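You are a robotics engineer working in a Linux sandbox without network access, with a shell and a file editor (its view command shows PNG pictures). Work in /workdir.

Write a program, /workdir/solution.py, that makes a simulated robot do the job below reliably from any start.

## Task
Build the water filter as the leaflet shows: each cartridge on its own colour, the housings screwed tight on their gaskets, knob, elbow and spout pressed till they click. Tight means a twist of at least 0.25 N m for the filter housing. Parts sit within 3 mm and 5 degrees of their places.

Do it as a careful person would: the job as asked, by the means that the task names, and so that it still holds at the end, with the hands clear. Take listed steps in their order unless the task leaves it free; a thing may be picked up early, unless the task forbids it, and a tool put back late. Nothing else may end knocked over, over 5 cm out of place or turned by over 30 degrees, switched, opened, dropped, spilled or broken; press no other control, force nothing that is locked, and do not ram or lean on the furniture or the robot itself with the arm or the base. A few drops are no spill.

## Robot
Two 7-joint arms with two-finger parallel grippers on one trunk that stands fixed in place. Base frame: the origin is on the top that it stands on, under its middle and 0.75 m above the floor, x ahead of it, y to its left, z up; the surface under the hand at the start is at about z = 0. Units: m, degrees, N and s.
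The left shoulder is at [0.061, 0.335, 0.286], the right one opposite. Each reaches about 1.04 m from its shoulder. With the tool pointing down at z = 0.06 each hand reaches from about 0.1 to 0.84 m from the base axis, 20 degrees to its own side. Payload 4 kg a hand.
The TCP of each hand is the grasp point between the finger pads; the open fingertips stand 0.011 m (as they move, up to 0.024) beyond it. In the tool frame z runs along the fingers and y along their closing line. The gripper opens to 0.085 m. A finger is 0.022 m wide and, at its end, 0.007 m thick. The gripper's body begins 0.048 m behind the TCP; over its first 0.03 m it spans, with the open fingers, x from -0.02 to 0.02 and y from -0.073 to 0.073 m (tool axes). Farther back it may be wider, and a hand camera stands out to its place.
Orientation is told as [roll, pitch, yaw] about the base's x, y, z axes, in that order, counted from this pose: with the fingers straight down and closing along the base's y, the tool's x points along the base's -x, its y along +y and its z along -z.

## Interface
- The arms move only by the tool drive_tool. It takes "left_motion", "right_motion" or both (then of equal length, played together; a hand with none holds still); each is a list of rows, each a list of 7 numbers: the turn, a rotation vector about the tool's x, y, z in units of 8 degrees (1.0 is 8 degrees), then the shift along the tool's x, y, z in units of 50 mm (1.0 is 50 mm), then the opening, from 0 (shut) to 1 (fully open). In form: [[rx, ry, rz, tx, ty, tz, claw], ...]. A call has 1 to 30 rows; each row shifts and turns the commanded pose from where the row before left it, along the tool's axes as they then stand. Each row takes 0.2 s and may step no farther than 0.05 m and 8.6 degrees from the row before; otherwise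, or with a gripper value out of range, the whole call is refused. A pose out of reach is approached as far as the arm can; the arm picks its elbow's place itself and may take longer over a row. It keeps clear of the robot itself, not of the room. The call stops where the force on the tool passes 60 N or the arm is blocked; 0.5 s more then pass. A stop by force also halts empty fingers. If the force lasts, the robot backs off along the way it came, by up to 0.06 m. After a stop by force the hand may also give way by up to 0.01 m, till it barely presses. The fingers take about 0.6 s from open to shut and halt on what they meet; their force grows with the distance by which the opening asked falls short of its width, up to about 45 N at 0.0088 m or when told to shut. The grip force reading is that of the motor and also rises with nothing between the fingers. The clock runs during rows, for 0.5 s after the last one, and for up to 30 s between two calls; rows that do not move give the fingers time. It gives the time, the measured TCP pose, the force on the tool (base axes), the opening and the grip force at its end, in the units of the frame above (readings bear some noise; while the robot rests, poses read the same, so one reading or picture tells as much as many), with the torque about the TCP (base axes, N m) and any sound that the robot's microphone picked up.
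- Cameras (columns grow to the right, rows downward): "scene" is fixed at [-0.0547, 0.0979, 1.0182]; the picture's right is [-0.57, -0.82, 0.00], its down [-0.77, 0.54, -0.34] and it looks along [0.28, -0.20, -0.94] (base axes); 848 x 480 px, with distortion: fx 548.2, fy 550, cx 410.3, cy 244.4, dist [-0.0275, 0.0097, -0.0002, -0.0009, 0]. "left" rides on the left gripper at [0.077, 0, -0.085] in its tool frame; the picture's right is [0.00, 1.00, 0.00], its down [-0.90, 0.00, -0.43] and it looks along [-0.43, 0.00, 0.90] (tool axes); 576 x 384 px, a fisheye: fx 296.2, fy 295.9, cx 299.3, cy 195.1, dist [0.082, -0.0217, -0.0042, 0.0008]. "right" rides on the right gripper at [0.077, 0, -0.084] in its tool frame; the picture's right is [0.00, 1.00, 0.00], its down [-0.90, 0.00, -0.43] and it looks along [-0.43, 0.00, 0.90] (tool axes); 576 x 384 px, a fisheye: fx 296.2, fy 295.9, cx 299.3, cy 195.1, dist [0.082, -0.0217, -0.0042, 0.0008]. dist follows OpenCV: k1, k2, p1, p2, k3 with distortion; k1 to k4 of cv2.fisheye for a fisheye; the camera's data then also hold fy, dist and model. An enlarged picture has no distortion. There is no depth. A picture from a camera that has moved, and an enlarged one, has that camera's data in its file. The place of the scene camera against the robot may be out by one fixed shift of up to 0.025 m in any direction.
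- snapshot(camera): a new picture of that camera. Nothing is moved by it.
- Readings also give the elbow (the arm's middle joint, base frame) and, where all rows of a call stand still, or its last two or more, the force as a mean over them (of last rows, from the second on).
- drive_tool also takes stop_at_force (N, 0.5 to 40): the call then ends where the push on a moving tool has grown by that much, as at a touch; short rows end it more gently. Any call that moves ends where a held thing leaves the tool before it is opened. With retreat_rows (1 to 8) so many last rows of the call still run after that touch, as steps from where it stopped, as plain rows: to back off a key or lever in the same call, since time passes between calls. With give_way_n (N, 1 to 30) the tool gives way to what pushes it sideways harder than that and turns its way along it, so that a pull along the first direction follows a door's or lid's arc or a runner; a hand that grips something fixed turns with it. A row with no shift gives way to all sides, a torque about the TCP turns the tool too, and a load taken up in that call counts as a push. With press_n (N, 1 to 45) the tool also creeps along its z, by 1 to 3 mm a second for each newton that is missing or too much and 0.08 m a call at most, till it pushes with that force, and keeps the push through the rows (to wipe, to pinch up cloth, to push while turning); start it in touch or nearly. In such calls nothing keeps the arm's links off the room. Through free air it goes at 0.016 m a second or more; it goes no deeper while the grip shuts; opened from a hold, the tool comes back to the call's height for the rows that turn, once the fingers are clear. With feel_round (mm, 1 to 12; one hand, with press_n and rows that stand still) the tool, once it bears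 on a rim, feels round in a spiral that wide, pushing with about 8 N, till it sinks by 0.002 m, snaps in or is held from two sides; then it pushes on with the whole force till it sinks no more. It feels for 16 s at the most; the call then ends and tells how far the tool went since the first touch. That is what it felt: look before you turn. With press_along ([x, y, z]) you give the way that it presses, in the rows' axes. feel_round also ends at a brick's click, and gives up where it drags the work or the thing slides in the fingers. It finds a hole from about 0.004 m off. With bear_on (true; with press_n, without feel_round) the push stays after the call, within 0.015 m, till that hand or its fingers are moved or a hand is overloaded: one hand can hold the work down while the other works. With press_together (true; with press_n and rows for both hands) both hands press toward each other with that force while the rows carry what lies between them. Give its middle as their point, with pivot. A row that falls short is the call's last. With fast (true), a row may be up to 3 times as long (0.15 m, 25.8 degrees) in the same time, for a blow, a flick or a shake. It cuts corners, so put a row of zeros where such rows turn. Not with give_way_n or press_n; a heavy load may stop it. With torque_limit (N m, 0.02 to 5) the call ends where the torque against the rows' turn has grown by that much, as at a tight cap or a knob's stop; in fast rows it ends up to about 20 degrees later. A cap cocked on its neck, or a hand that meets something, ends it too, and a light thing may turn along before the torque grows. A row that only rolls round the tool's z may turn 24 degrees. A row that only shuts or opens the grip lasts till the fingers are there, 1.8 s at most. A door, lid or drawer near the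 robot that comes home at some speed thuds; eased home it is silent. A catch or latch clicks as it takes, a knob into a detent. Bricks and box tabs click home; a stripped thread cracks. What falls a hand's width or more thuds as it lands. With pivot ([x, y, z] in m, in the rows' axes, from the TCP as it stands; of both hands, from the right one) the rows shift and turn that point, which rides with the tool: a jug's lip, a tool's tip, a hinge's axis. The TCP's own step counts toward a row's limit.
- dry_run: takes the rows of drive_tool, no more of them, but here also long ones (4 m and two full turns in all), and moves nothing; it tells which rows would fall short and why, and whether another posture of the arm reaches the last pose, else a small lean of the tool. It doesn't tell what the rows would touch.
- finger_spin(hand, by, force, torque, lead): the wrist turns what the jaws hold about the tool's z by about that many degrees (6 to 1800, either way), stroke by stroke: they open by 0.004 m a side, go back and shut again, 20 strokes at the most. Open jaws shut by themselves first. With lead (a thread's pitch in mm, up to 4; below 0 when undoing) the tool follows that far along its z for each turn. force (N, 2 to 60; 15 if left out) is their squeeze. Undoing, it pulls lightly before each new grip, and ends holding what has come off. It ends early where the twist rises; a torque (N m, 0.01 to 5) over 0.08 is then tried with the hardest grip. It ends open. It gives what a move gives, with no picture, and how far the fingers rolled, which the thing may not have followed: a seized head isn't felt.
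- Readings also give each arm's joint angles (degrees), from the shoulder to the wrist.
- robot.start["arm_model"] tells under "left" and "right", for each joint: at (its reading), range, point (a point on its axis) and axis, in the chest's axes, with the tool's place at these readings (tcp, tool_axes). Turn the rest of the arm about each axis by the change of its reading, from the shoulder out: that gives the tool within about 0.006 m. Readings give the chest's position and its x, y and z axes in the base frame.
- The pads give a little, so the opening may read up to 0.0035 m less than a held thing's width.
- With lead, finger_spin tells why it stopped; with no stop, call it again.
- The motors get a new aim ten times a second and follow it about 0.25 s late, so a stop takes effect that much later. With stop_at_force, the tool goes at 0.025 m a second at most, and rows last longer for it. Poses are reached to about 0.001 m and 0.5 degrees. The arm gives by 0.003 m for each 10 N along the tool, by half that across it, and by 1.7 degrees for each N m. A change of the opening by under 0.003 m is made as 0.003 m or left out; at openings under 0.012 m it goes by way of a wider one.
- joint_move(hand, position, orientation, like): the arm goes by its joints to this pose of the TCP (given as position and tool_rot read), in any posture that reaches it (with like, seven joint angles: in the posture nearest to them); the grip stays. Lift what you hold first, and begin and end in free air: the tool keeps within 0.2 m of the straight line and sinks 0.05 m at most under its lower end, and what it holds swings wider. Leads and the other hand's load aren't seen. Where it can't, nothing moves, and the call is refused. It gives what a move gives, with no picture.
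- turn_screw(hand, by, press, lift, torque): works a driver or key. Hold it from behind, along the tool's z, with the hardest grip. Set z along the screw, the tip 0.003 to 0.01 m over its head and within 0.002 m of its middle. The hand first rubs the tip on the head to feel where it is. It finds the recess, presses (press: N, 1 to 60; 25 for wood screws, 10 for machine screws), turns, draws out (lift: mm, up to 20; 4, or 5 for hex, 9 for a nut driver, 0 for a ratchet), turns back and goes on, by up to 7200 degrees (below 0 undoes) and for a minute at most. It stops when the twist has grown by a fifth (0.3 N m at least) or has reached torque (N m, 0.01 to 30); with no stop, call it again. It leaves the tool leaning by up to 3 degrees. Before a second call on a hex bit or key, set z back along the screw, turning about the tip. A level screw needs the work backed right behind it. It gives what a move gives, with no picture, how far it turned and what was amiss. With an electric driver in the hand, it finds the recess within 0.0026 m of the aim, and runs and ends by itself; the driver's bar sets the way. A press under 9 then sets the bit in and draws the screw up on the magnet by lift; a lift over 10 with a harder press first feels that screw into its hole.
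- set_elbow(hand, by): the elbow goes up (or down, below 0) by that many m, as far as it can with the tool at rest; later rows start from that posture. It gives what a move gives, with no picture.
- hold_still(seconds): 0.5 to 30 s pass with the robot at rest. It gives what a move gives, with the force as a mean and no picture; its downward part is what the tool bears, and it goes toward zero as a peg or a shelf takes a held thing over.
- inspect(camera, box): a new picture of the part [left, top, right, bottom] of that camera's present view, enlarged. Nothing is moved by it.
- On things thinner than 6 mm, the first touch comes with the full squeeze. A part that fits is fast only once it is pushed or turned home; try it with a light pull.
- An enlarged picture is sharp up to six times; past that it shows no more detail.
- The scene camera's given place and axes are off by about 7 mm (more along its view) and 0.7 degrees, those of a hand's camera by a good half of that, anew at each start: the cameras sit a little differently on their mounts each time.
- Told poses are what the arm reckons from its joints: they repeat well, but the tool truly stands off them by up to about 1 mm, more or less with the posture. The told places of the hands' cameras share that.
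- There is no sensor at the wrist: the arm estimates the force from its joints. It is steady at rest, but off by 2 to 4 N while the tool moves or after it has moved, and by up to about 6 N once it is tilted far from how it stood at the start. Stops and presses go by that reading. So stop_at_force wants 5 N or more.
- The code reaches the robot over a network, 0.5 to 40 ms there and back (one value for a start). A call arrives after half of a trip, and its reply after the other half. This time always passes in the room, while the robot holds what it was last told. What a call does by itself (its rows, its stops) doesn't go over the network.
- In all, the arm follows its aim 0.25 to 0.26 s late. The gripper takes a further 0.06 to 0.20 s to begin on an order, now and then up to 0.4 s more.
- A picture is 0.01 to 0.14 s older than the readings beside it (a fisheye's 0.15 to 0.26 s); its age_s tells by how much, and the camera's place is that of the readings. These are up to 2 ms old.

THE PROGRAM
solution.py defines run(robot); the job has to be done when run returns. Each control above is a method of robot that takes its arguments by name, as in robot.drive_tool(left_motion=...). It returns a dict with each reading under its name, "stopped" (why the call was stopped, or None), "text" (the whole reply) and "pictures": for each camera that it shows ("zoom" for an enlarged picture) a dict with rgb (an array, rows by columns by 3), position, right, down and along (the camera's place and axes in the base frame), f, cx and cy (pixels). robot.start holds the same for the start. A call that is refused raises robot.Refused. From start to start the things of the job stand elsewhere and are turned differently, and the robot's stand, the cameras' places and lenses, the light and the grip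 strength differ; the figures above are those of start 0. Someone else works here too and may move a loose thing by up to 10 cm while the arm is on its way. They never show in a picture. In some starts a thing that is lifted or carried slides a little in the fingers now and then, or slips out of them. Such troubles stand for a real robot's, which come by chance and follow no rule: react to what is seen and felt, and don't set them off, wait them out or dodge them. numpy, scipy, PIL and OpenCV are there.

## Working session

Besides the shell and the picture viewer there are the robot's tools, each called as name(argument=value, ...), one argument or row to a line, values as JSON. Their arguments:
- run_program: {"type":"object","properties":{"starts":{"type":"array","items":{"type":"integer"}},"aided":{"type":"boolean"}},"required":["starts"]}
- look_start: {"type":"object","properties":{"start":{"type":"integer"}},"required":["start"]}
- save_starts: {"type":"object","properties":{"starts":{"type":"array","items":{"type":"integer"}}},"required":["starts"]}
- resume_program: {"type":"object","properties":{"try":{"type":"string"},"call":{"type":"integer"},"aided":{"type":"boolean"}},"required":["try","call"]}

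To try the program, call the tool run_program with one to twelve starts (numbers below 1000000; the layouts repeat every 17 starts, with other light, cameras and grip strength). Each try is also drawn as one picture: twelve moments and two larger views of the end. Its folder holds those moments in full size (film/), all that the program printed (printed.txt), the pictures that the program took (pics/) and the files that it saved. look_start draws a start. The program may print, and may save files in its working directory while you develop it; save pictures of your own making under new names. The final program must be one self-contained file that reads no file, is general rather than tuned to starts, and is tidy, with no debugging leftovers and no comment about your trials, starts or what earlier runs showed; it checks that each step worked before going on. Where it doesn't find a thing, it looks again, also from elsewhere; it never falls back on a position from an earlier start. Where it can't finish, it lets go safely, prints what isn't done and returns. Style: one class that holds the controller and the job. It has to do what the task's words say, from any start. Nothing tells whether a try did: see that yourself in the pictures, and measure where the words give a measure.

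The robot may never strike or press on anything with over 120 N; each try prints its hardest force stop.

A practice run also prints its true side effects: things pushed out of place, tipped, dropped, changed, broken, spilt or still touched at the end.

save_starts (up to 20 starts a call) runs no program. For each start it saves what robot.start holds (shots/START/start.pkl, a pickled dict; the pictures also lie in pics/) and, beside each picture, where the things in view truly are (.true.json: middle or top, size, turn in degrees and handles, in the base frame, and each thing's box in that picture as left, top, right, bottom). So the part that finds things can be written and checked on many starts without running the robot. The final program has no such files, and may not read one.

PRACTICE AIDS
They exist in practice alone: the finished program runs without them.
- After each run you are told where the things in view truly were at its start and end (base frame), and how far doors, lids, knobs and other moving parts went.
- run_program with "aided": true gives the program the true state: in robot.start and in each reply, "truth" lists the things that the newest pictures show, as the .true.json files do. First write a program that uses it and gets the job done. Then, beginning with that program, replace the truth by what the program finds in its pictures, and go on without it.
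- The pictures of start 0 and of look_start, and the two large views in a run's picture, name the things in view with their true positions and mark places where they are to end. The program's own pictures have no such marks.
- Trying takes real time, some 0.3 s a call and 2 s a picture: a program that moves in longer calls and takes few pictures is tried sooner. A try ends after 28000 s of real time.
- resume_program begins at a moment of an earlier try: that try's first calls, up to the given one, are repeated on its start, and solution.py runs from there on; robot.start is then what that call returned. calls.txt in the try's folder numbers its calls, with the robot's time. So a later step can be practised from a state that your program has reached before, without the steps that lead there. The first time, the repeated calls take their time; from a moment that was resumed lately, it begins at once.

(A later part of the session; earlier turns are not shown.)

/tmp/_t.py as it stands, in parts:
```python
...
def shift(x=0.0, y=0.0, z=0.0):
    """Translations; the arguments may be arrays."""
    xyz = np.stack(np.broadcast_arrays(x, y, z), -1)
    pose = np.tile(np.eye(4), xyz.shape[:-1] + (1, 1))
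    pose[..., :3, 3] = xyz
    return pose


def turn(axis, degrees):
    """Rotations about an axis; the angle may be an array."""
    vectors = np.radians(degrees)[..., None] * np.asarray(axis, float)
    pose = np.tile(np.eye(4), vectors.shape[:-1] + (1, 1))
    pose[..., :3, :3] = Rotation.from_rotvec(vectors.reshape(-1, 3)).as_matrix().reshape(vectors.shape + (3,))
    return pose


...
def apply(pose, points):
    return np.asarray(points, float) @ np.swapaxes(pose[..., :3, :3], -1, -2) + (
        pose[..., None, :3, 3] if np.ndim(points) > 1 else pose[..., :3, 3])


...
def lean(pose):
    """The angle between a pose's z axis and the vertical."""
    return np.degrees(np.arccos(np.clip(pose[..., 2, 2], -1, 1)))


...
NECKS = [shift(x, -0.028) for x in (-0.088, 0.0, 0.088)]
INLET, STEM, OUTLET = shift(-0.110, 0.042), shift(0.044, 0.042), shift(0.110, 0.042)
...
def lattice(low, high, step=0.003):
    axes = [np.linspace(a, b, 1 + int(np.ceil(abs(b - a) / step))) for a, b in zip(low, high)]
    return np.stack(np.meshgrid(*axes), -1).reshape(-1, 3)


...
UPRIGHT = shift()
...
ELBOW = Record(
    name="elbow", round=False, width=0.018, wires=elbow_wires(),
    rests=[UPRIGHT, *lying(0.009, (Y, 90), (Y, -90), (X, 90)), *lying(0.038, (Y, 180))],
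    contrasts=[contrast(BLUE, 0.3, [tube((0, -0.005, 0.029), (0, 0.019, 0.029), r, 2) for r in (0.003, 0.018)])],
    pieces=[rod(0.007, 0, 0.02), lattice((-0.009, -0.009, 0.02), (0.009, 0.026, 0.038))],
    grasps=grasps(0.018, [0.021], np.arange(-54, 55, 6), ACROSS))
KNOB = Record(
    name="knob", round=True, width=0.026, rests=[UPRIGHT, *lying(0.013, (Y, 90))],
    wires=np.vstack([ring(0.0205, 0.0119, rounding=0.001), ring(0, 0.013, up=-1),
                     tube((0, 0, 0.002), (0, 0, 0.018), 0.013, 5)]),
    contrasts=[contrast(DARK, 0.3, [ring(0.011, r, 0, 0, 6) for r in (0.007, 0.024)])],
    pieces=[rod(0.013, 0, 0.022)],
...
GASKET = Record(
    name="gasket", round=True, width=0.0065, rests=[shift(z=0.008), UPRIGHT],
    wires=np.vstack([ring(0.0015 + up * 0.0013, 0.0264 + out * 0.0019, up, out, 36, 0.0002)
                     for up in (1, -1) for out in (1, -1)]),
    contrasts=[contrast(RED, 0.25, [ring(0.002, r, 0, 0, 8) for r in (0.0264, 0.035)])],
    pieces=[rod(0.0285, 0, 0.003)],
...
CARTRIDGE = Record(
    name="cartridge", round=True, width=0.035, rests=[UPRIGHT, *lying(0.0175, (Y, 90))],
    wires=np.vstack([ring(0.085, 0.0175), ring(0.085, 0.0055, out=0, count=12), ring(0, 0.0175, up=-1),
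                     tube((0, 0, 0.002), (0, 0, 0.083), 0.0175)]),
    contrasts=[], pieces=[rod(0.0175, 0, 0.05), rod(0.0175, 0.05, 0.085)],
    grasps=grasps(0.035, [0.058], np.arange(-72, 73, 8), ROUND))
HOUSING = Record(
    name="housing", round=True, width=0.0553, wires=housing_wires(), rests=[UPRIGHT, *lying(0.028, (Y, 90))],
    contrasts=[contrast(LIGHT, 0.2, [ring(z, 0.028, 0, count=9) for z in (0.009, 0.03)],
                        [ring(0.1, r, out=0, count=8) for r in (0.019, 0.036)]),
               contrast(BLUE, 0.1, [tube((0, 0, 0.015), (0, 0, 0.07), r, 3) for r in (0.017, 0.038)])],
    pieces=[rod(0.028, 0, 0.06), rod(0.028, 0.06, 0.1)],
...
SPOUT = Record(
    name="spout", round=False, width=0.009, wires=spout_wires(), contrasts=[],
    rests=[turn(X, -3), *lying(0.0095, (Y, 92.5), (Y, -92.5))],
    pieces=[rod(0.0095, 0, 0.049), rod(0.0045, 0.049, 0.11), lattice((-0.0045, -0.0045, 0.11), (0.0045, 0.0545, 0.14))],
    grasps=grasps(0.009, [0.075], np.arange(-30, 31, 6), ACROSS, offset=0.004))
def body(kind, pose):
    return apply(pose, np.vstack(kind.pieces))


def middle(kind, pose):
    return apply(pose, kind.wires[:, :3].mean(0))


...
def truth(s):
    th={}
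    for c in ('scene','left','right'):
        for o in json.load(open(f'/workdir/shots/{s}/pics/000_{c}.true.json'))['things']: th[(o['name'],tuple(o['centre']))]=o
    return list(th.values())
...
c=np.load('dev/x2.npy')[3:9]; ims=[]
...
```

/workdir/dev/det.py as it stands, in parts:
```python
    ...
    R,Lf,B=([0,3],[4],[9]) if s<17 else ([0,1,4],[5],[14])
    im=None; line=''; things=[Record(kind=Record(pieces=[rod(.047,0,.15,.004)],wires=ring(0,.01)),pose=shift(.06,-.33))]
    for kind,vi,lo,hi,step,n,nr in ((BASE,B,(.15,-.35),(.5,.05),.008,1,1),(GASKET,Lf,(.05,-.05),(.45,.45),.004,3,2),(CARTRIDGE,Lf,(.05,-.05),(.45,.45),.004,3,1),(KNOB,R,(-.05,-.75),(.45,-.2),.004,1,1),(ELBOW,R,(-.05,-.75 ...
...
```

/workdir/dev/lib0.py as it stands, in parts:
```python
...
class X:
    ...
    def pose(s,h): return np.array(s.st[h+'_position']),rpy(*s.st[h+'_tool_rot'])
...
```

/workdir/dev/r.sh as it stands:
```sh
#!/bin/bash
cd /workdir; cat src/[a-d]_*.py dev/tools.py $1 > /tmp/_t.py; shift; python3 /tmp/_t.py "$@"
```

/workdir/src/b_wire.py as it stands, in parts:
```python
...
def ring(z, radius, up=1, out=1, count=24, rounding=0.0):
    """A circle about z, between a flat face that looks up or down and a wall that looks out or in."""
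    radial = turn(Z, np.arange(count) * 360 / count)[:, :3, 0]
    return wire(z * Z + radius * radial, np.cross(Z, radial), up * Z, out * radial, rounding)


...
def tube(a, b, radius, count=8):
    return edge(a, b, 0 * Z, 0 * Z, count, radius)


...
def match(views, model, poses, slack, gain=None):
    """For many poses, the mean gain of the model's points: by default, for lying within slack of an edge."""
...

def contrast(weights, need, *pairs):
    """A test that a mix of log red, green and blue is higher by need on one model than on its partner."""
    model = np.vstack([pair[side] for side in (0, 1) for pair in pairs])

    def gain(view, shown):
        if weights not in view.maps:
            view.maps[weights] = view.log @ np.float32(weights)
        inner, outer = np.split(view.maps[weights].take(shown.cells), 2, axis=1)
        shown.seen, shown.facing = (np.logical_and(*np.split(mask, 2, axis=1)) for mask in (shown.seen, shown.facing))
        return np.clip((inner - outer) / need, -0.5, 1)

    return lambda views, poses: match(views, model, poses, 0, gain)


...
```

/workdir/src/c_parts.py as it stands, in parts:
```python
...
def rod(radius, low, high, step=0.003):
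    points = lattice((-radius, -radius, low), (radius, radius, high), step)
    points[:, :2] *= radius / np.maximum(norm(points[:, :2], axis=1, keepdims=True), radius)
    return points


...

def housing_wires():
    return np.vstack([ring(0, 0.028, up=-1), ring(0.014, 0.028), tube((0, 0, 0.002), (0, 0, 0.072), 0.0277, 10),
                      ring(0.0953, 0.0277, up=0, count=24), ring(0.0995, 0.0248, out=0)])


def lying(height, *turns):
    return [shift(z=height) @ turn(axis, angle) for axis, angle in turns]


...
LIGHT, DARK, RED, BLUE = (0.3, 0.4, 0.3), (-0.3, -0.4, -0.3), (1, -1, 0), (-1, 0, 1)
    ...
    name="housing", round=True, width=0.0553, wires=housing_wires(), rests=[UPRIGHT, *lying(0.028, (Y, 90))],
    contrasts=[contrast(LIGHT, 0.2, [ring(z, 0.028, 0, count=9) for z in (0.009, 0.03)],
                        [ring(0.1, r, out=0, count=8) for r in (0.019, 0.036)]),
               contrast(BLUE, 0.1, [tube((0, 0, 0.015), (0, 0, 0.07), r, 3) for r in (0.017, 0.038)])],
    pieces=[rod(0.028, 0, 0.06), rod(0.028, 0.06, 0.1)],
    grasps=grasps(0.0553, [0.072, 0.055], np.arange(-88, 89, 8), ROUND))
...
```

```bash
cd /workdir; cat dev/core0.py; cat dev/cal.py; cat dev/mock0.py; cat solution.py | tail -40
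```

```text
class Core:
    def __init__(self, robot):
        self.robot, self.state = robot, dict(robot.start)
        chest = frame(self.state["chest position"], np.array(self.state["chest axes"]).T)
        self.arms = {h: arm_layout(self.state["arm_model"][h], chest) for h in HANDS}
        self.lens = {h: self.state["pictures"][h] for h in HANDS}
        self.nominal = {h: inv(self.tool(h)) @ camera_pose(self.lens[h]) for h in HANDS}
        self.mount = dict(self.nominal)
        self.aim = {h: self.tool(h) for h in HANDS}
        self.claw = {h: 1.0 for h in HANDS}
        self.views=[]
    def tool(self, hand):
        axes = Rotation.from_euler("xyz", self.state[hand + "_tool_rot"], degrees=True).as_matrix()
        return frame(self.state[hand + "_position"], axes) @ DOWN
    def drive(self, hand, goal, opening=None, **options):
        start = self.aim[hand]
        if opening is not None: self.claw[hand] = opening / 0.085
        spin, way = rotation_between(start, goal), goal[:3, 3] - start[:3, 3]
        count = int(max(1, np.ceil(norm(way) / 0.04), np.ceil(norm(spin) / 8)))
        rows = [[*(spin / count / 8), *((start @ turn(spin / count, i))[:3, :3].T @ way / count / 0.05), self.claw[hand]] for i in range(count)]
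        rows += [[0] * 6 + [self.claw[hand]]]
        self.state.update(self.robot.drive_tool(**{hand + "_motion": np.array(rows, float).tolist()}, **options))
        self.aim[hand] = self.tool(hand) if self.state["stopped"] else goal
    def jm(self,hand,goal):
        q,room=arm_inverse(self.arms[hand],goal)
        q0=np.array(self.state[hand+'_joint angles'])
        path=arm_forward(self.arms[hand],np.linspace(q0,q,20))[2]
        self.state.update(self.robot.joint_move(hand=hand,position=goal[:3,3].tolist(),orientation=Rotation.from_matrix((goal@DOWN)[:3,:3]).as_euler('xyz',degrees=True).tolist(),like=q.tolist()))
        self.aim[hand]=goal
        print(hand,self.state['time_s'],q.round().tolist(),round(room),np.abs(q-self.state[hand+'_joint angles']).max().round(1),'minz',path[:,2,3].min().round(3),'maxx',path[:,0,3].max().round(3),self.state['stopped'],file=LOG,flush=True)
    def shoot(self,hand,box):
        self.robot.hold_still(seconds=0.5)
        pic=self.robot.inspect(camera=hand,box=box)['pictures']['zoom']
        told=camera_pose(pic)
        self.views.append(dict(hand=hand,told=told,tool=told@inv(self.nominal[hand]),nominal=self.nominal[hand],read=self.tool(hand),opening=self.state[hand+'_gripper_width']))
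        import pickle; pickle.dump(self.views,open('views.pkl','wb'))
    def over(self,hand,xy,head,h=0.45,pitch=11):
        R=turn(Z,head)@turn(Y,pitch)@DOWN
        R[:3,3]=np.array([*xy,h])-R[:3,:3]@self.mount[hand][:3,3]
        return R
LOG=open('log.txt','w')
def run(robot):
    c=Core(robot)
    for h in HANDS:
        p=c.aim[h][:3,3]; c.drive(h,frame([min(p[0],0.38),p[1],0.38],c.aim[h][:3,:3]))
    az=lambda h,xy: heading(np.array(xy)-c.arms[h].shoulder[:2])+180
    def st(a,xy,d=0,**k): c.jm(a,c.over(a,xy,az(a,xy)+d,**k)); c.shoot(a,[138,0,438,300])
    def fing(h):
        c.shoot(h,[120,210,240,330]); c.shoot(h,[360,210,480,330])
    def calib(h):
        B=np.array([0.33,-0.16,0.03])
        for o in c.state.get('truth',{}).get('things',[]) if isinstance(c.state.get('truth'),dict) else c.state.get('truth',[]):
            if o['name']=='water filter base': B[:2]=o['centre'][:2]
        for d,dist,p in ((-110,.36,0),(110,.36,0),(0,.25,0),(-60,.25,15),(60,.25,-12)):
            R=turn(Z,az(h,B[:2])+d)@turn(Y,p)@DOWN
            R[:3,3]=B-R[:3,:3]@(c.mount[h][:3,3]+dist*np.array([-.33,0,.94]))
            if arm_inverse(c.arms[h],R)[1]<2: print('skip',h,d,file=LOG); continue
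            c.jm(h,R); c.shoot(h,[138,0,438,300])
    st('right',(0.30,-0.38)); st('right',(0.28,-0.58)); fing('right'); st('right',(0.08,-0.62))
    st('left',(0.28,0.17)); fing('left')
    st('left',(0.34,-0.14),h=0.42); calib('left')
    c.jm('left',c.over('left',(0.3,0.3),180))
    st('right',(0.34,-0.17),h=0.42); calib('right')
def basew(g):
    c=g['c']
    necks=[placed(shift(x*g['nx'],g['ny']), ring(g['nz'], g['ri'], out=-1), ring(g['oz'], g['ro'], count=12), ring(g['gz'], g['gr'], count=8)) for x in (-1,0,1)]
    return np.vstack([*necks, rectangle(g['L']-c, g['W']-c, .03-c, count=16, rounding=c),
                      placed(INLET, ring(g['bz'], g['br'], count=16)),
                      placed(STEM, ring(g['cz'], g['cr'], count=12)),
                      placed(OUTLET, ring(g['sz'], g['sr'], count=12), ring(g['hz'], g['hr'], count=8))])
G=dict(c=.0037,nx=.088,ny=-.028,nz=.045,ri=.0186,oz=.046,ro=.0233,gz=.0488,gr=.0051,L=.14,W=.065,bz=.046,br=.0118,cz=.043,cr=.0103,sz=.049,sr=.013,hz=.047,hr=.0073)
def handeye(V,B,model,noise=3e-4):
    N=V[0].info['nominal']
    def place(x):
        mi=inv(N@moved(np.eye(4),x[:6])); b=moved(B,x[6:12])
        return [mi@inv(moved(v.tool,np.r_[x[12+3*i:15+3*i],0,0,0]))@b for i,v in enumerate(V)]
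    x=adjust([(v,model) for v in V],place,np.r_[[.003]*3,[.006]*3,.003,.003,1e-4,0,0,.02,[noise]*(3*len(V))],[.007,.006,.004,.003,.002,.0015,.001,.001,.0007])
    return x,place(x)
if 0:
  out={}; allv=[]
  for s in (18,21,26,29):
    V=load(f'runs/012_start{s}'); o=[o for o in truth(s%17) if o['name']=='water filter base'][0]
    B=shift(*o['centre'][:2])@turn(Z,o['yaw'])
    for h,idx in (('left',range(8,14)),('right',range(14,20))):
        W=[V[i] for i in idx]; x,P=handeye(W,B,basew(G))
        print(s,h,(x[:3]*1e3).round(1),np.degrees(x[3:6]).round(2),'base',(x[6:9]*1e3).round(1),np.degrees(x[11]).round(2),'noise',(x[12:].std()*1e3).round(2),[round(float(match(v,basew(G),v.camera@p,.001)[0]),2) for v,p in zip(W,P)])
        out[s,h]=x[:6]
        for v,p in zip(W,P): v.camera=inv(p)
        allv+=W
  pickle.dump(out,open('dev/mounts.pkl','wb'))
  m,p=fitdims(allv,basew,G,np.eye(4),[0]*6,list(G),[.0015,.001,.001,.0007,.0007],.001)
  sheet([draw(v,m,p) for v in (allv[2],allv[3],allv[10],allv[16],allv[22],allv[47])],3,1)
import pickle,numpy as np,runpy,sys,os
from scipy.spatial.transform import Rotation
class R:
    def __init__(s,n): s.start=pickle.load(open(f'/workdir/shots/{n}/start.pkl','rb'))
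    def __getattr__(s,k):
        return lambda **a: dict(s.start,pictures={'zoom':s.start['pictures']['left']})
os.makedirs('/tmp/m',exist_ok=True); os.chdir('/tmp/m')
runpy.run_path('/workdir/solution.py')['run'](R(0)); print(open('log.txt').read())
    def jm(self,hand,goal):
        q,room=arm_inverse(self.arms[hand],goal)
        q0=np.array(self.state[hand+'_joint angles'])
        path=arm_forward(self.arms[hand],np.linspace(q0,q,20))[2]
        self.state.update(self.robot.joint_move(hand=hand,position=goal[:3,3].tolist(),orientation=Rotation.from_matrix((goal@DOWN)[:3,:3]).as_euler('xyz',degrees=True).tolist(),like=q.tolist()))
        self.aim[hand]=goal
        print(hand,self.state['time_s'],q.round().tolist(),round(room),np.abs(q-self.state[hand+'_joint angles']).max().round(1),'minz',path[:,2,3].min().round(3),'maxx',path[:,0,3].max().round(3),self.state['stopped'],file=LOG,flush=True)
    def shoot(self,hand,box):
        self.robot.hold_still(seconds=0.5)
        pic=self.robot.inspect(camera=hand,box=box)['pictures']['zoom']
        told=camera_pose(pic)
        self.views.append(dict(hand=hand,told=told,tool=told@inv(self.nominal[hand]),nominal=self.nominal[hand],read=self.tool(hand),opening=self.state[hand+'_gripper_width']))
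        import pickle; pickle.dump(self.views,open('views.pkl','wb'))
    def over(self,hand,xy,head,h=0.45,pitch=11):
        R=turn(Z,head)@turn(Y,pitch)@DOWN
        R[:3,3]=np.array([*xy,h])-R[:3,:3]@self.mount[hand][:3,3]
        return R
LOG=open('log.txt','w')
def run(robot):
    c=Core(robot)
    for h in HANDS:
        p=c.aim[h][:3,3]; c.drive(h,frame([min(p[0],0.38),p[1],0.38],c.aim[h][:3,:3]))
    az=lambda h,xy: heading(np.array(xy)-c.arms[h].shoulder[:2])+180
    def st(a,xy,d=0,**k): c.jm(a,c.over(a,xy,az(a,xy)+d,**k)); c.shoot(a,[138,0,438,300])
    def fing(h):
        c.shoot(h,[120,210,240,330]); c.shoot(h,[360,210,480,330])
    def calib(h):
        B=np.array([0.33,-0.16,0.03])
        for o in c.state.get('truth',{}).get('things',[]) if isinstance(c.state.get('truth'),dict) else c.state.get('truth',[]):
            if o['name']=='water filter base': B[:2]=o['centre'][:2]
        for d,dist,p in ((-110,.36,0),(110,.36,0),(0,.25,0),(-60,.25,15),(60,.25,-12)):
            R=turn(Z,az(h,B[:2])+d)@turn(Y,p)@DOWN
            R[:3,3]=B-R[:3,:3]@(c.mount[h][:3,3]+dist*np.array([-.33,0,.94]))
            if arm_inverse(c.arms[h],R)[1]<2: print('skip',h,d,file=LOG); continue
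            c.jm(h,R); c.shoot(h,[138,0,438,300])
    st('right',(0.30,-0.38)); st('right',(0.28,-0.58)); fing('right'); st('right',(0.08,-0.62))
    st('left',(0.28,0.17)); fing('left')
    st('left',(0.34,-0.14),h=0.42); calib('left')
    c.jm('left',c.over('left',(0.3,0.3),180))
    st('right',(0.34,-0.17),h=0.42); calib('right')
```

View /workdir/start0/pics/000_scene.png

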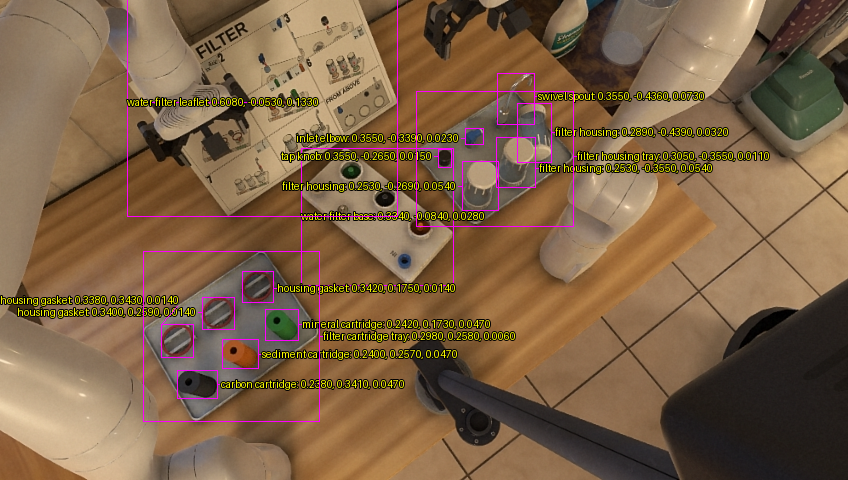

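```bash
cd /workdir && python3 - <<'E'
import re
p='src/c_parts.py'; s=open(p).read()
a=s.index('def housing_wires'); b=s.index('def lying')
s=s[:a]+'''def housing_wires():
    return np.vstack([ring(0, 0.028, up=-1), ring(0, 0.0245, -1, 0), ring(0.016, 0.028, up=0),
                      tube((0, 0, 0.002), (0, 0, 0.072), 0.0277, 10), ring(0.0961, 0.0243, rounding=0.0034)])


'''+s[b:]
a=s.index('    contrasts=[contrast(LIGHT, 0.2, [ring(z, 0.028, 0, count=9)'); b=s.index('    pieces=[rod(0.028, 0, 0.06)')
s=s[:a]+'''    contrasts=[contrast(LIGHT, 0.2, [ring(0.1, r, out=0, count=8) for r in (0.019, 0.036)], leans=(0, 45)),
               contrast(LIGHT, 0.2, [ring(z, 0.028, 0, count=9) for z in (0.009, 0.03)], leans=(45, 180)),
               contrast(BLUE, 0.1, [tube((0, 0, 0.015), (0, 0, 0.07), r, 3) for r in (0.017, 0.038)], leans=(45, 180))],
'''+s[b:]
open(p,'w').write(s)
p='src/b_wire.py'; s=open(p).read()
s=s.replace('''def contrast(weights, need, *pairs):
    """A test that a mix of log red, green and blue is higher by need on one model than on its partner."""''','''def contrast(weights, need, *pairs, leans=(0, 180)):
    """A test that a mix of log red, green and blue is higher by need on one model than on its partner.

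    Poses that lean otherwise than given pass untested.
    """''')
s=s.replace('''    return lambda views, poses: match(views, model, poses, 0, gain)
''','''    def test(views, poses):
        poses = poses.reshape(-1, 4, 4)
        scores, due = np.ones(len(poses)), (lean(poses) >= leans[0]) & (lean(poses) <= leans[1])
        scores[due] = match(views, model, poses[due], 0, gain)
        return scores

    return test
''')
open(p,'w').write(s)
p='dev/det.py'; s=open(p).read()
s=s.replace("rod(.047,0,.15,.004)","rod(.06,0,.15,.004)")
open(p,'w').write(s)
E
time dev/r.sh dev/det.py
```

```text
0  bas 28, gas 73,70,70,3x, car 80,75,71,27x, kno 84,23x, elb 52,23x, hou 49,8x, hou 46,11x, spo 31,24x,
8  bas 73, gas 76,75,73,6x, car 81,75,66,30x, kno 77,22x, elb 45,17x, hou 44,4x, hou 52,51,7x, spo 37,10x,
11  bas 77, gas 75,72,70,6x, car 79,78,78,23x, kno 84,26x, elb 55,17x, hou 53,7x, hou 67,56, spo 38,
15  bas 76, gas 73,72,72,6x, car 83,80,79,24x, kno 91,16x, elb 54,18x, hou 61,5x, hou 58,44, spo 42,19x,
18  bas 73, gas 72,71,71,7x, car 84,80,75,21x, kno 83,17x, elb 57,13x, hou 46,10x, hou 64,56, spo 39,
21  bas 72, gas 72,70,69,7x, car 80,75,71,27x, kno 78,23x, elb 58, hou 56,5x, hou 61,55, spo 46,
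26  bas 76, gas 74,67,67,6x, car 76,76,72,23x, kno 53,17x, elb 61,17x, hou 50,43,11x, hou 50,10x, spo 34,
29  bas 72, gas 74,72,72,7x, car 76,76,67,19x, kno 81,18x, elb 56,23x, hou 46,7x, hou 63,61,16x, spo 35,23x,
real	1m55.599s
user	2m2.080s
sys	0m2.425s
```

View /workdir/pics/a.png

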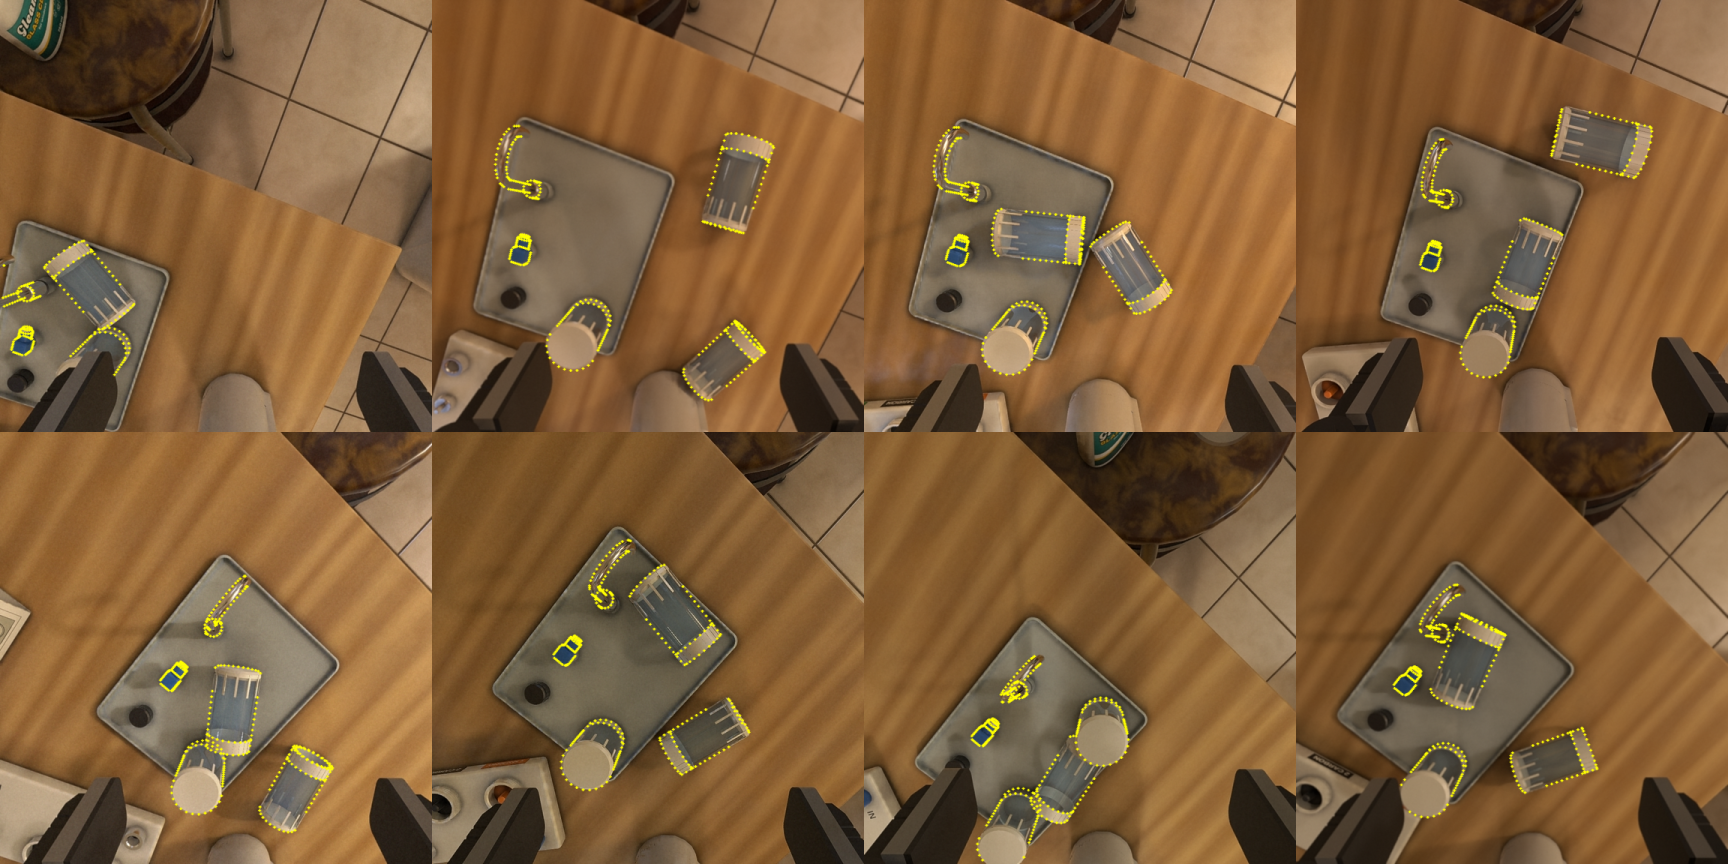

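```bash
cd /workdir && cat > /tmp/l.py <<'E'
for s in range(17):
    T=truth(s); g=lambda n:[o for o in T if o['name'].endswith(n)]
    b=g('base')[0]; l=g('leaflet')[0]; B=shift(*b['centre'][:2])@turn(Z,b['yaw']); c=apply(B,lattice((-.14,-.065,0),(.14,.065,0),1))
    sp=g('spout')[0]
    print(s,'base',b['centre'][:2],b['yaw'],'maxx %.3f'%c[:,0].max(),'leaf',l['centre'],l['size'],l.get('yaw'),'spout',sp['centre'][:2],'gask x',max(o['centre'][0] for o in g('gasket')))
print(g('housing'))
E
dev/r.sh /tmp/l.py; cat dev/e4.py dev/e5.py | cut -c1-220
```

```text
0 base [0.334, -0.084] 14.0 maxx 0.486 leaf [0.608, -0.053, 0.133] [0.42, 0.193, 0.265] -87.0 spout [0.355, -0.436] gask x 0.342
1 base [0.296, -0.208] -160.0 maxx 0.450 leaf [0.576, -0.212, 0.133] [0.42, 0.193, 0.265] -88.0 spout [0.305, -0.586] gask x 0.29
2 base [0.29, -0.193] -99.0 maxx 0.376 leaf [0.527, -0.114, 0.133] [0.42, 0.193, 0.265] -100.0 spout [0.305, -0.586] gask x 0.297
3 base [0.369, -0.139] -36.0 maxx 0.520 leaf [0.633, -0.132, 0.133] [0.42, 0.193, 0.265] -90.0 spout [0.355, -0.536] gask x 0.347
4 base [0.338, -0.2] 49.0 maxx 0.479 leaf [0.614, -0.178, 0.133] [0.42, 0.193, 0.265] -86.0 spout [0.355, -0.586] gask x 0.347
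5 base [0.357, -0.124] 24.0 maxx 0.511 leaf [0.636, -0.131, 0.133] [0.42, 0.193, 0.265] -90.0 spout [0.366, -0.525] gask x 0.347
6 base [0.355, -0.184] -90.0 maxx 0.420 leaf [0.559, -0.231, 0.133] [0.42, 0.193, 0.265] -95.0 spout [0.305, -0.586] gask x 0.296
7 base [0.384, -0.154] -91.0 maxx 0.451 leaf [0.609, -0.178, 0.133] [0.42, 0.193, 0.265] -90.0 spout [0.355, -0.533] gask x 0.338
8 base [0.309, -0.192] -93.0 maxx 0.381 leaf [0.519, -0.128, 0.133] [0.42, 0.193, 0.265] -91.0 spout [0.307, -0.581] gask x 0.294
9 base [0.302, -0.112] 148.0 maxx 0.455 leaf [0.583, -0.084, 0.133] [0.42, 0.193, 0.265] -91.0 spout [0.305, -0.486] gask x 0.297
10 base [0.381, -0.163] -94.0 maxx 0.456 leaf [0.615, -0.141, 0.133] [0.42, 0.193, 0.265] -94.0 spout [0.355, -0.536] gask x 0.347
11 base [0.298, -0.188] 25.0 maxx 0.452 leaf [0.577, -0.237, 0.133] [0.42, 0.193, 0.265] -88.0 spout [0.305, -0.586] gask x 0.296
12 base [0.357, -0.203] 10.0 maxx 0.506 leaf [0.633, -0.178, 0.133] [0.42, 0.193, 0.265] -89.0 spout [0.355, -0.536] gask x 0.34
13 base [0.411, -0.138] -84.0 maxx 0.490 leaf [0.621, -0.168, 0.133] [0.42, 0.193, 0.265] -91.0 spout [0.355, -0.536] gask x 0.347
14 base [0.29, -0.211] 33.0 maxx 0.443 leaf [0.574, -0.179, 0.133] [0.42, 0.193, 0.265] -89.0 spout [0.311, -0.573] gask x 0.297
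15 base [0.268, -0.196] 115.0 maxx 0.386 leaf [0.532, -0.139, 0.133] [0.42, 0.193, 0.265] -88.0 spout [0.255, -0.586] gask x 0.239
16 base [0.333, -0.104] 171.0 maxx 0.481 leaf [0.607, -0.167, 0.133] [0.42, 0.193, 0.265] -87.0 spout [0.355, -0.536] gask x 0.336
[{'name': 'filter housing', 'centre': [0.253, -0.369, 0.054], 'size': [0.056, 0.056, 0.1], 'yaw': 180.0, 'tilt': 0, 'foot_top_z': [0.004, 0.104], 'box': [443, -91, 576, 30]}, {'name': 'filter housing', 'centre': [0.135, -0.449, 0.028], 'size': [0.056, 0.056, 0.1], 'yaw': -123.0, 'tilt': 90, 'foot_top_z': [0.0, 0.056], 'box': [375, -156, 503, -66]}, {'name': 'filter housing', 'centre': [0.269, -0.473, 0.032], 'size': [0.056, 0.056, 0.1], 'yaw': -85.0, 'tilt': 90, 'foot_top_z': [0.004, 0.06], 'box': [363, -85, 473, 29]}]
def run(robot):
    x=Y(robot)
    x.jm('right',[0.35,-0.55,0.3],rpy(0,0,90))
    h='left'
    # gasket by its wall: closing along world x
    R=rpy(0,0,90); C=np.array([0.297,0.021,0.0345]); off=np.array([-0.0252,0,0]); E=C+off
    x.jm(h,E+[0,0,0.15],R); x.fine(h,E+[0,0,0.03],R,claw=0.22); x.fine(h,E,R); x.zoom(h,C-[0,0,0.02],0.045)
    x.grip(h,0); x.show(h,'grip'); x.zoom(h,C-[0,0,0.02],0.045)
    x.rel(h,[0,0,0.03],3); x.show(h,'lift'); x.zoom(h,C+[0,0,0.01],0.045); x.truth('gasket',h)
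    x.move(h,E+[0,0,0.12],R)
    N=bp(-0.088,-0.028,0.046); T=N+off+[0,0,0.024]
    x.move(h,T+[0,0,0.07],R); x.fine(h,T+[0,0,0.004],R); x.zoom(h,N,0.045); x.truth('gasket',h)
    for i in range(5):
        x.rel(h,[0,0,-0.0015]); x.show(h,'dn')
        if x.st[h+'_contact_force'][2]>3: break
    x.zoom(h,N,0.045)
    x.grip(h,0.22); x.show(h,'open'); x.rel(h,[0,0,0.03],3); x.zoom(h,N,0.045); x.truth('gasket',h)
    x.rel(h,[0,0,0.08],3)
    # cartridge
    R=rpy(0,0,90); E=np.array([0.197,0.105,0.085])
    x.move(h,E+[0,0,0.1],R,claw=0.75); x.fine(h,E,R); x.grip(h,0); x.show(h,'grip'); x.zoom(h,E,0.045)
    x.rel(h,[0,0,0.11],4); T=N+[0,0,0.081]
    x.move(h,T+[0,0,0.07],R); x.fine(h,T+[0,0,0.008],R); x.zoom(h,N+[0,0,0.04],0.07); x.truth('sediment',h)
    for i in range(14):
        x.rel(h,[0,0,-0.003]); x.show(h,'dn')
        if x.st[h+'_contact_force'][2]>20: break
    x.grip(h,0.75); x.show(h,'open'); x.rel(h,[0,0,0.1],3); x.truth('sediment',h)
    x.jm(h,[0.3,0.3,0.3],rpy(0,0,90))
    h='right'
    R=rpy(0,0,90); E=np.array([0.203,-0.419,0.095])
    x.p(x.k[h].ik(E,R).round())
    R=Rot.from_rotvec(np.radians(15)*np.array([-0.53,-0.85,0])*-1).as_matrix()@rpy(0,0,148)
    x.p(x.k[h].ik(E,R).round(), R[:,2])
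    x.jm(h,E+[0,0,0.15],R); x.move(h,E+[0,0,0.15],R,claw=1);x.fine(h,E,R); x.grip(h,0); x.show(h,'grip'); x.zoom(h,E-[0,0,0.04],0.07)
    x.rel(h,[0,0,0.18],5)
    R=Rot.from_euler('z',75,degrees=True).as_matrix()@R; T=N+[0,0,0.091]
    x.jm(h,T+[0,0,0.12],R); x.fine(h,T+[0,0,0.08],R); x.zoom(h,N+[0,0,0.1],0.09); x.truth('housing',h)
    x.fine(h,T+[0,0,0.004],R); x.zoom(h,N+[0,0,0.04],0.07)
    for i in range(10):
        x.rel(h,[0,0,-0.002]); x.show(h,'dn')
        if x.st[h+'_contact_force'][2]>8: break
    x.grip(h,1); x.show(h,'open'); x.rel(h,[0,0,0.08],3); x.truth('filter housing',h)
    x.jm(h,[0.35,-0.55,0.3],rpy(0,0,90))
    h='left'; R=rpy(0,0,120); T=N+[0,0,0.088]
    x.jm(h,T+[0,0,0.1],R); x.move(h,T+[0,0,0.1],R,claw=1); x.fine(h,T,R); x.zoom(h,N+[0,0,0.04],0.07)
    for i in range(5):
        x.upd(robot.finger_spin(hand=h,by=360,force=30,torque=0.4,lead=3)); x.show(h,'spin'); x.truth('filter',h)
        x.p(x.st['text'][-400:])
def run(robot):
    x=Y(robot); N=bp(-0.088,-0.028,0.046)
    h='right'
    R=rpy(0,-15,148); E=np.array([0.203,-0.419,0.1])
    x.jm(h,E+[0,0,0.15],R); x.move(h,E+[0,0,0.05],R,claw=1); x.move(h,E+[0,0,0.15],R)
    a=near(x,'filter housing',E,h); x.p(a); assert a['centre'][0]>0.24
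    R=rpy(0,0,148); E=np.array(a['centre'])+[0,0,0.046]
    x.jm(h,E+[0,0,0.15],R); x.move(h,E+[0,0,0.15],R,claw=1); x.fine(h,E+[0,0,0.05],R); x.zoom(h,E-[0,0,0.04],0.07); x.fine(h,E,R); x.grip(h,0); x.show(h,'grip'); x.zoom(h,E-[0,0,0.04],0.07)
    x.rel(h,[0,0,0.18],5)
    R=rpy(0,0,220); T=N+[0,0,0.096]
    x.jm(h,T+[0,0,0.12],R); x.fine(h,T+[0,0,0.08],R); x.zoom(h,N+[0,0,0.1],0.09); x.truth('filter housing',h)
    x.fine(h,T+[0,0,0.004],R); x.zoom(h,N+[0,0,0.04],0.07)
    for i in range(10):
        x.rel(h,[0,0,-0.002]); x.show(h,'dn')
        if x.st[h+'_contact_force'][2]>6: break
    x.truth('filter housing',h)
    for k in range(5):
      for i in range(4):
        x.upd(robot.drive_tool(right_motion=[[0,0,2.5,0,0,0,0]]*3,press_n=8,torque_limit=0.35)); x.show(h,'turn')
        if x.st['stopped']: break
      x.truth('filter housing',h); x.truth('base',h); x.zoom(h,N+[0,0,0.04],0.07)
      if x.st['stopped']: break
      x.grip(h,0.85); x.show(h,'open')
      x.upd(robot.drive_tool(right_motion=[[0,0,-3,0,0,0,0.85]]*10)); x.show(h,'back')
      x.grip(h,0); x.show(h,'grip')
    x.grip(h,1); x.rel(h,[0,0,0.08],3); x.truth('',h)
```

```bash
cd /workdir && ls runs; cat dev/lib1.py | cut -c1-200 | head -52; for r in runs/006* runs/010*; do echo == $r; cut -c1-230 $r/printed.txt | tail -32; done
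```

```text
002_start2
003_start2
004_start2
005_start2
006_start2
007_start2
008_start2
009_start2
010_start0
010_start15
010_start8
011_start0
011_start11
011_start15
011_start8
012_start18
012_start21
012_start26
012_start29
class Kin:
    def __init__(s,m,chest):
        s.at=np.radians(m['at']); s.lim=np.radians(m['range']); s.pt=np.array(m['point'])+chest; s.ax=np.array(m['axis']); s.ax/=np.linalg.norm(s.ax,axis=1,keepdims=True)
        s.tcp=np.array(m['tcp'])+chest; s.R=np.array(m['tool_axes']).T
    def fk(s,q):
        R=np.eye(3);t=np.zeros(3);P=[];A=[]
        for i in range(7):
            P.append(R@s.pt[i]+t);A.append(R@s.ax[i])
            Q=Rot.from_rotvec(s.ax[i]*(q[i]-s.at[i])).as_matrix()
            t=t+R@(s.pt[i]-Q@s.pt[i]);R=R@Q
        return R@s.tcp+t,R@s.R,np.array(P),np.array(A)
    def ik(s,p,R):
        w=p-R[:,2]*0.3095-s.pt[1]; sg=s.ax[0][2]
        q=np.array([sg*np.arctan2(w[1],w[0]),0.3,0,1.7,0,1.1,0]); 
        Rq=s.fk(q)[1]; A=s.fk(q)[3][6]; q[6]=Rot.from_matrix(R@Rq.T).as_rotvec()@A
        for i in range(40):
            t,Rq,P,A=s.fk(q); e=np.r_[p-t,Rot.from_matrix(R@Rq.T).as_rotvec()*0.3]
            J=np.r_[np.cross(A,t-P).T,A.T*0.3]; J[:,2]=0
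            q=q+np.clip(J.T@np.linalg.solve(J@J.T+1e-5*np.eye(6),e),-.3,.3); q[6]=(q[6]+np.pi)%(2*np.pi)-np.pi
            if abs(e).max()<1e-5: break
        return np.degrees(q)
class Y(X):
    def __init__(s,robot):
        super().__init__(robot); s.log=open('log.txt','w')
        s.k={h:Kin(ARM[h],np.array([0,0,0.2859])) for h in('left','right')}
    def p(s,*a): print(*a,file=s.log,flush=True)
    def show(s,h,tag=''):
        t=s.st; ex=[l for l in t['text'].split('\n') if not l.startswith(('left','right','time_s','chest','stops so','stopped in'))]
        s.p(tag,'t',t['time_s'],t[h+'_position'],t[h+'_tool_rot'],'F',t[h+'_contact_force'],'Tz',t[h+'_ft_torque'][2],'w',t[h+'_gripper_width'],t[h+'_finger_force'],(t['stopped'] or '')[:90],ex or '')
    def jm(s,h,p,R):
        p=np.array(p,float); q=s.k[h].ik(p,R)
        s.upd(s.r.joint_move(hand=h,position=p.tolist(),orientation=to_rpy(R).tolist(),like=q.tolist())); s.show(h,'jm')
    def fine(s,h,p,R,**k):
        s.move(h,p,R,**k); s.move(h,p,R); s.show(h,'fine')
    def rel(s,h,d,n=1,claw=None,**kw):
        R=s.pose(h)[1]; 
        if claw is not None: s.claw[h]=claw
        row=[0,0,0]+(R.T@np.array(d)/n/0.05).tolist()+[s.claw[h]]
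        return s.upd(s.r.drive_tool(**{h+'_motion':[row]*n},**kw))
    def truth(s,name,cam='scene'):
        o=s.r.snapshot(camera=cam); t=o['truth']; t=t['things'] if isinstance(t,dict) else t
        for a in t:
            if name in a['name'] and 'centre' in a and np.hypot(*(np.array(a['centre'])-B0)[:2])<0.17: s.p('   TRUTH',a['name'],a['centre'],a.get('yaw'),a.get('tilt'),a.get('foot_top_z'))
B0=np.array([0.29,-0.193,0]); BY=-99.4
def bp(x,y,z): return B0+Rot.from_euler('z',BY,degrees=True).apply([x,y,z])
ARM= {'left': {'at': [37.49, 26.83, -18.58, 80.09, 8.58, 74.45, 123.51], 'range': [[-175.0, 175.0], [-126.0, 126.0], [-175.0, 175.0], [2.0, 145.0], [-175.0, 175.0], [-117.0, 117.0], [-175.0, 175.0]], 
def near(x,name,p,cam):
    t=x.r.snapshot(camera=cam)['truth']; t=t['things'] if isinstance(t,dict) else t
    return min([a for a in t if a['name']==name],key=lambda a:np.linalg.norm(np.array(a['centre'])-p)+a['tilt']*0.01)
== runs/006_start2
== runs/010_start0
Traceback (most recent call last):
  File "solution.py", line 198, in run
    st('left',(0.34,-0.14),h=0.42)
    ~~^^^^^^^^^^^^^^^^^^^^^^^^^^^^
TypeError: run.<locals>.st() got multiple values for argument 'h'
== runs/010_start15
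Traceback (most recent call last):
  File "solution.py", line 198, in run
    st('left',(0.34,-0.14),h=0.42)
    ~~^^^^^^^^^^^^^^^^^^^^^^^^^^^^
TypeError: run.<locals>.st() got multiple values for argument 'h'
== runs/010_start8
Traceback (most recent call last):
  File "solution.py", line 198, in run
    st('left',(0.34,-0.14),h=0.42)
    ~~^^^^^^^^^^^^^^^^^^^^^^^^^^^^
TypeError: run.<locals>.st() got multiple values for argument 'h'
```

```bash
cd /workdir && ls runs/009_start2 runs/009_start2/pics | head -30; grep -h -i -E "snap|torque|twist|feel|felt|blocked" runs/00*/log.txt runs/00*/printed.txt | cut -c1-330 | tail -12; tail -22 runs/009_start2/log.txt | cut -c1-200; head -5 runs/009_start2/calls.txt | cut -c1-200
```

```text
runs/009_start2:
calls.txt
film
film.png
log.txt
pics
printed.txt
solution.py

runs/009_start2/pics:
069_right.json
069_right.png
075_zoom.json
075_zoom.png
079_zoom.json
079_zoom.png
086_zoom.json
086_zoom.png
087_right.json
087_right.png
090_zoom.json
090_zoom.png
098_right.json
098_right.png
104_right.json
104_right.png
105_right.json
105_right.png
106_zoom.json
106_zoom.png
dn t 31.2 [0.3494, -0.091, 0.0762] [0.2, 0.1, 170.5] F [-3.4, -3.6, 27.5] Tz -0.13 w 0.018 48.9  ['heard: snap']
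press45 t 59.4 [0.3247, -0.2438, 0.054] [-0.1, 0.2, 129.9] F [0.2, -1.1, 3.9] Tz -0.05 w 0.0257 48.3 stopped in row 14 (right hand): the force on the tool passed its limit at 60 N (the readings are from after the stop); the commanded pose is now the measured one ['heard: snap', 'stops so far: 1, the hardest at 60 N', 'stopped in
right_ft_torque: [0.39, 0.21, 0.05]
right_ft_torque: [0.42, 0.21, 0.07]
right_ft_torque: [0.39, 0.22, 0.07]
right_ft_torque: [0.4, 0.22, 0.08]
right_ft_torque: [0.4, 0.2, 0.08]
turn t 148.1 [0.2751, -0.1036, 0.1209] [0.0, -0.3, 95.6] F [1.3, -1.4, 0.2] Tz -0.6 w 0.0553 47.1 stopped in row 1 (right hand): the torque grew by the amount asked; the commanded pose is  
dict_keys(['stopped', 'text', 'time_s', 'left_position', 'left_tool_rot', 'left_contact_force', 'left_ft_torque', 'left_gripper_width', 'left_finger_force', 'left_joint angles', 'left_elbow', 'right_position', 'right_tool_rot', 'right_contact_force', 'right_ft_torque', 'right_gripper_width', 'right_finger_force', 'right_joint an
left_ft_torque: [-0.15, 0.01, 0.03]
right_ft_torque: [0.28, 0.33, -0.24]
   TRUTH water filter base [0.289, -0.193, 0.028] -99.0 0 [0.0, 0.056]
open t 123.0 [0.2751, -0.1013, 0.1279] [-0.1, 0.5, -19.7] F [2.1, 0.0, -0.4] Tz 0.05 w 0.0728 0.2  
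back t 126.5 [0.277, -0.1018, 0.1256] [0.0, 0.3, -139.8] F [0.7, 0.5, 1.0] Tz -0.04 w 0.0728 0.1  
grip t 128.1 [0.276, -0.1009, 0.1261] [-0.2, 0.1, -139.7] F [-2.6, 1.3, 0.1] Tz 0.18 w 0.0553 48.1  
turn t 130.2 [0.276, -0.1017, 0.1255] [-0.2, 0.1, 160.6] F [-1.1, -1.9, 8.9] Tz -0.03 w 0.0553 48.8  
turn t 132.3 [0.2756, -0.1021, 0.1249] [-0.1, 0.1, 100.5] F [-4.2, -0.9, 7.0] Tz -0.01 w 0.0553 48.0  
turn t 134.5 [0.2747, -0.1019, 0.1242] [-0.1, 0.1, 40.1] F [-4.6, -3.0, 7.8] Tz -0.1 w 0.0553 47.7  
turn t 136.6 [0.2745, -0.1012, 0.1241] [0.1, 0.6, -19.9] F [-3.5, 2.0, 6.1] Tz 0.11 w 0.0553 47.5  
   TRUTH filter housing [0.275, -0.101, 0.084] 11.0 0 [0.034, 0.134]
   TRUTH water filter base [0.289, -0.193, 0.028] -99.0 0 [0.0, 0.056]
open t 138.1 [0.2745, -0.1013, 0.1241] [0.1, 0.6, -19.8] F [0.1, -0.3, 1.3] Tz 0.07 w 0.0724 0.1  
back t 141.5 [0.2775, -0.1015, 0.1218] [0.0, 0.2, -139.9] F [1.1, -0.2, -0.5] Tz 0.05 w 0.0724 0.1  
grip t 142.9 [0.2758, -0.1007, 0.1222] [-0.1, 0.3, -139.7] F [-1.9, 3.8, 0.4] Tz -0.13 w 0.0556 48.0  
turn t 145.1 [0.2763, -0.1018, 0.1213] [-0.2, -0.3, 160.5] F [-1.1, -0.7, 3.4] Tz 0.02 w 0.0556 48.3  
turn t 147.2 [0.2756, -0.1024, 0.1209] [-0.1, -0.3, 100.5] F [-3.9, -2.5, 8.2] Tz 0.02 w 0.0556 48.5  
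turn t 148.1 [0.2751, -0.1036, 0.1209] [0.0, -0.3, 95.6] F [1.3, -1.4, 0.2] Tz -0.6 w 0.0553 47.1 stopped in row 1 (right hand): the torque grew by the amount asked; the commanded pose is  
   TRUTH filter housing [0.275, -0.101, 0.083] -117.0 0 [0.033, 0.133]
   TRUTH water filter base [0.289, -0.193, 0.028] -99.0 0 [0.0, 0.056]
   TRUTH water filter base [0.288, -0.192, 0.028] -99.0 0 [0.0, 0.056]
   TRUTH housing gasket [0.273, -0.101, 0.031] 1.0 0 [0.03, 0.033]
   TRUTH sediment cartridge [0.274, -0.101, 0.073] -1.0 0 [0.03, 0.115]
   TRUTH filter housing [0.274, -0.101, 0.083] -117.0 0 [0.033, 0.133]
1 5.0 s joint_move
2 10.2 s joint_move
3 11.5 s drive_tool
4 12.3 s drive_tool
5 13.0 s drive_tool
```

```bash
cd /workdir && python3 - <<'E'
p='dev/plan.py'; s=open(p).read()
s=s[:s.index('OFF=0')]
s=s.replace("    for o in T:\n","    for o in sorted(T,key=lambda o:o['tilt']):\n")
s=s.replace("""        if o['tilt']>45: R_=turn(Z,o['yaw']+180*flip+OFF)@turn(Y,90)
        P=shift(*o['centre'])@R_@shift(*-middle(k,UPRIGHT))
""","""        P=shift(*o['centre'])@R_@shift(*-middle(k,UPRIGHT))
        if o['tilt']>45:
            tr=cKDTree(np.vstack([body(t.kind,t.pose) for t in J.things]))
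            for i in range(100):
                P=shift(*o['centre'])@turn(Z,rng.uniform(0,360))@turn(Y,90)@shift(*-middle(k,UPRIGHT))
                if tr.query(body(k,P)[::5],distance_upper_bound=.02)[0].min()>.006: break
""")
s+='''
rng=np.random.default_rng(int(sys.argv[1]))
for s in range(17):
    J=world(s); line=''; t0=time.time()
    for kind,seat in [(ELBOW, INLET), (KNOB, STEM), *((kind, neck) for kind in (GASKET, CARTRIDGE) for neck in NECKS), *((HOUSING, NECKS[index]) for index in (1, 0, 2)), (SPOUT, OUTLET)]:
        goal=J.base.pose@seat@shift(z=kind.mouth if kind is GASKET else kind.home)
        p=min((J.plan(t,goal) for t in J.things if t.kind is kind and t.seat is None),key=lambda p:p.cost)
        t=p.thing; line+=' %s%s%s%.1f/%d%s'%(kind.name[0],'_' if lean(t.pose)>45 else '',p.hand[0].upper(),p.cost,180-lean(t.pose@p.grasp),'' if p.spot is None else '*')
        if lean(t.pose)<10 and t.pose[2,3]<.01:
            if kind is CARTRIDGE or kind is HOUSING: J.free_spots.append(shift(*t.pose[:3,3]))
            elif kind.snaps: J.things.append(new_thing(HOLDER,t.pose))
        t.seat=seat@shift(z=kind.home); t.pose=J.base.pose@t.seat
    print(s,line,'%ds'%(time.time()-t0),flush=True)
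'''
open(p,'w').write(s)
E
dev/r.sh dev/plan.py 1
```

```text
0  eL5.8/17 kL1.1/6 gR0.8/0 gR0.3/0 gL1.7/0 cR0.1/8 cL0.8/24 cL0.9/24 hL0.0/0 hL0.5/15 h_R8.9/44 sR0.3/12 5s
1  eLinf/54 kR1.4/18 gR0.3/0 gL0.3/0 gL2.0/0 cL0.0/0 cR0.1/8 cL0.4/15 hR1.0/24 h_R4.9/50 h_R6.6/27 sR2.6/24 4sTraceback (most recent call last):
  File "/tmp/_t.py", line 1267, in <module>
    J=world(s); line=''; t0=time.time()
  File "/tmp/_t.py", line 1251, in world
    for o in sorted(T,key=lambda o:o['tilt']):
             ~~~~~~^^^^^^^^^^^^^^^^^^^^^^^^^^
  File "/tmp/_t.py", line 1251, in <lambda>
    for o in sorted(T,key=lambda o:o['tilt']):
                                   ~^^^^^^^^
KeyError: 'tilt'
```

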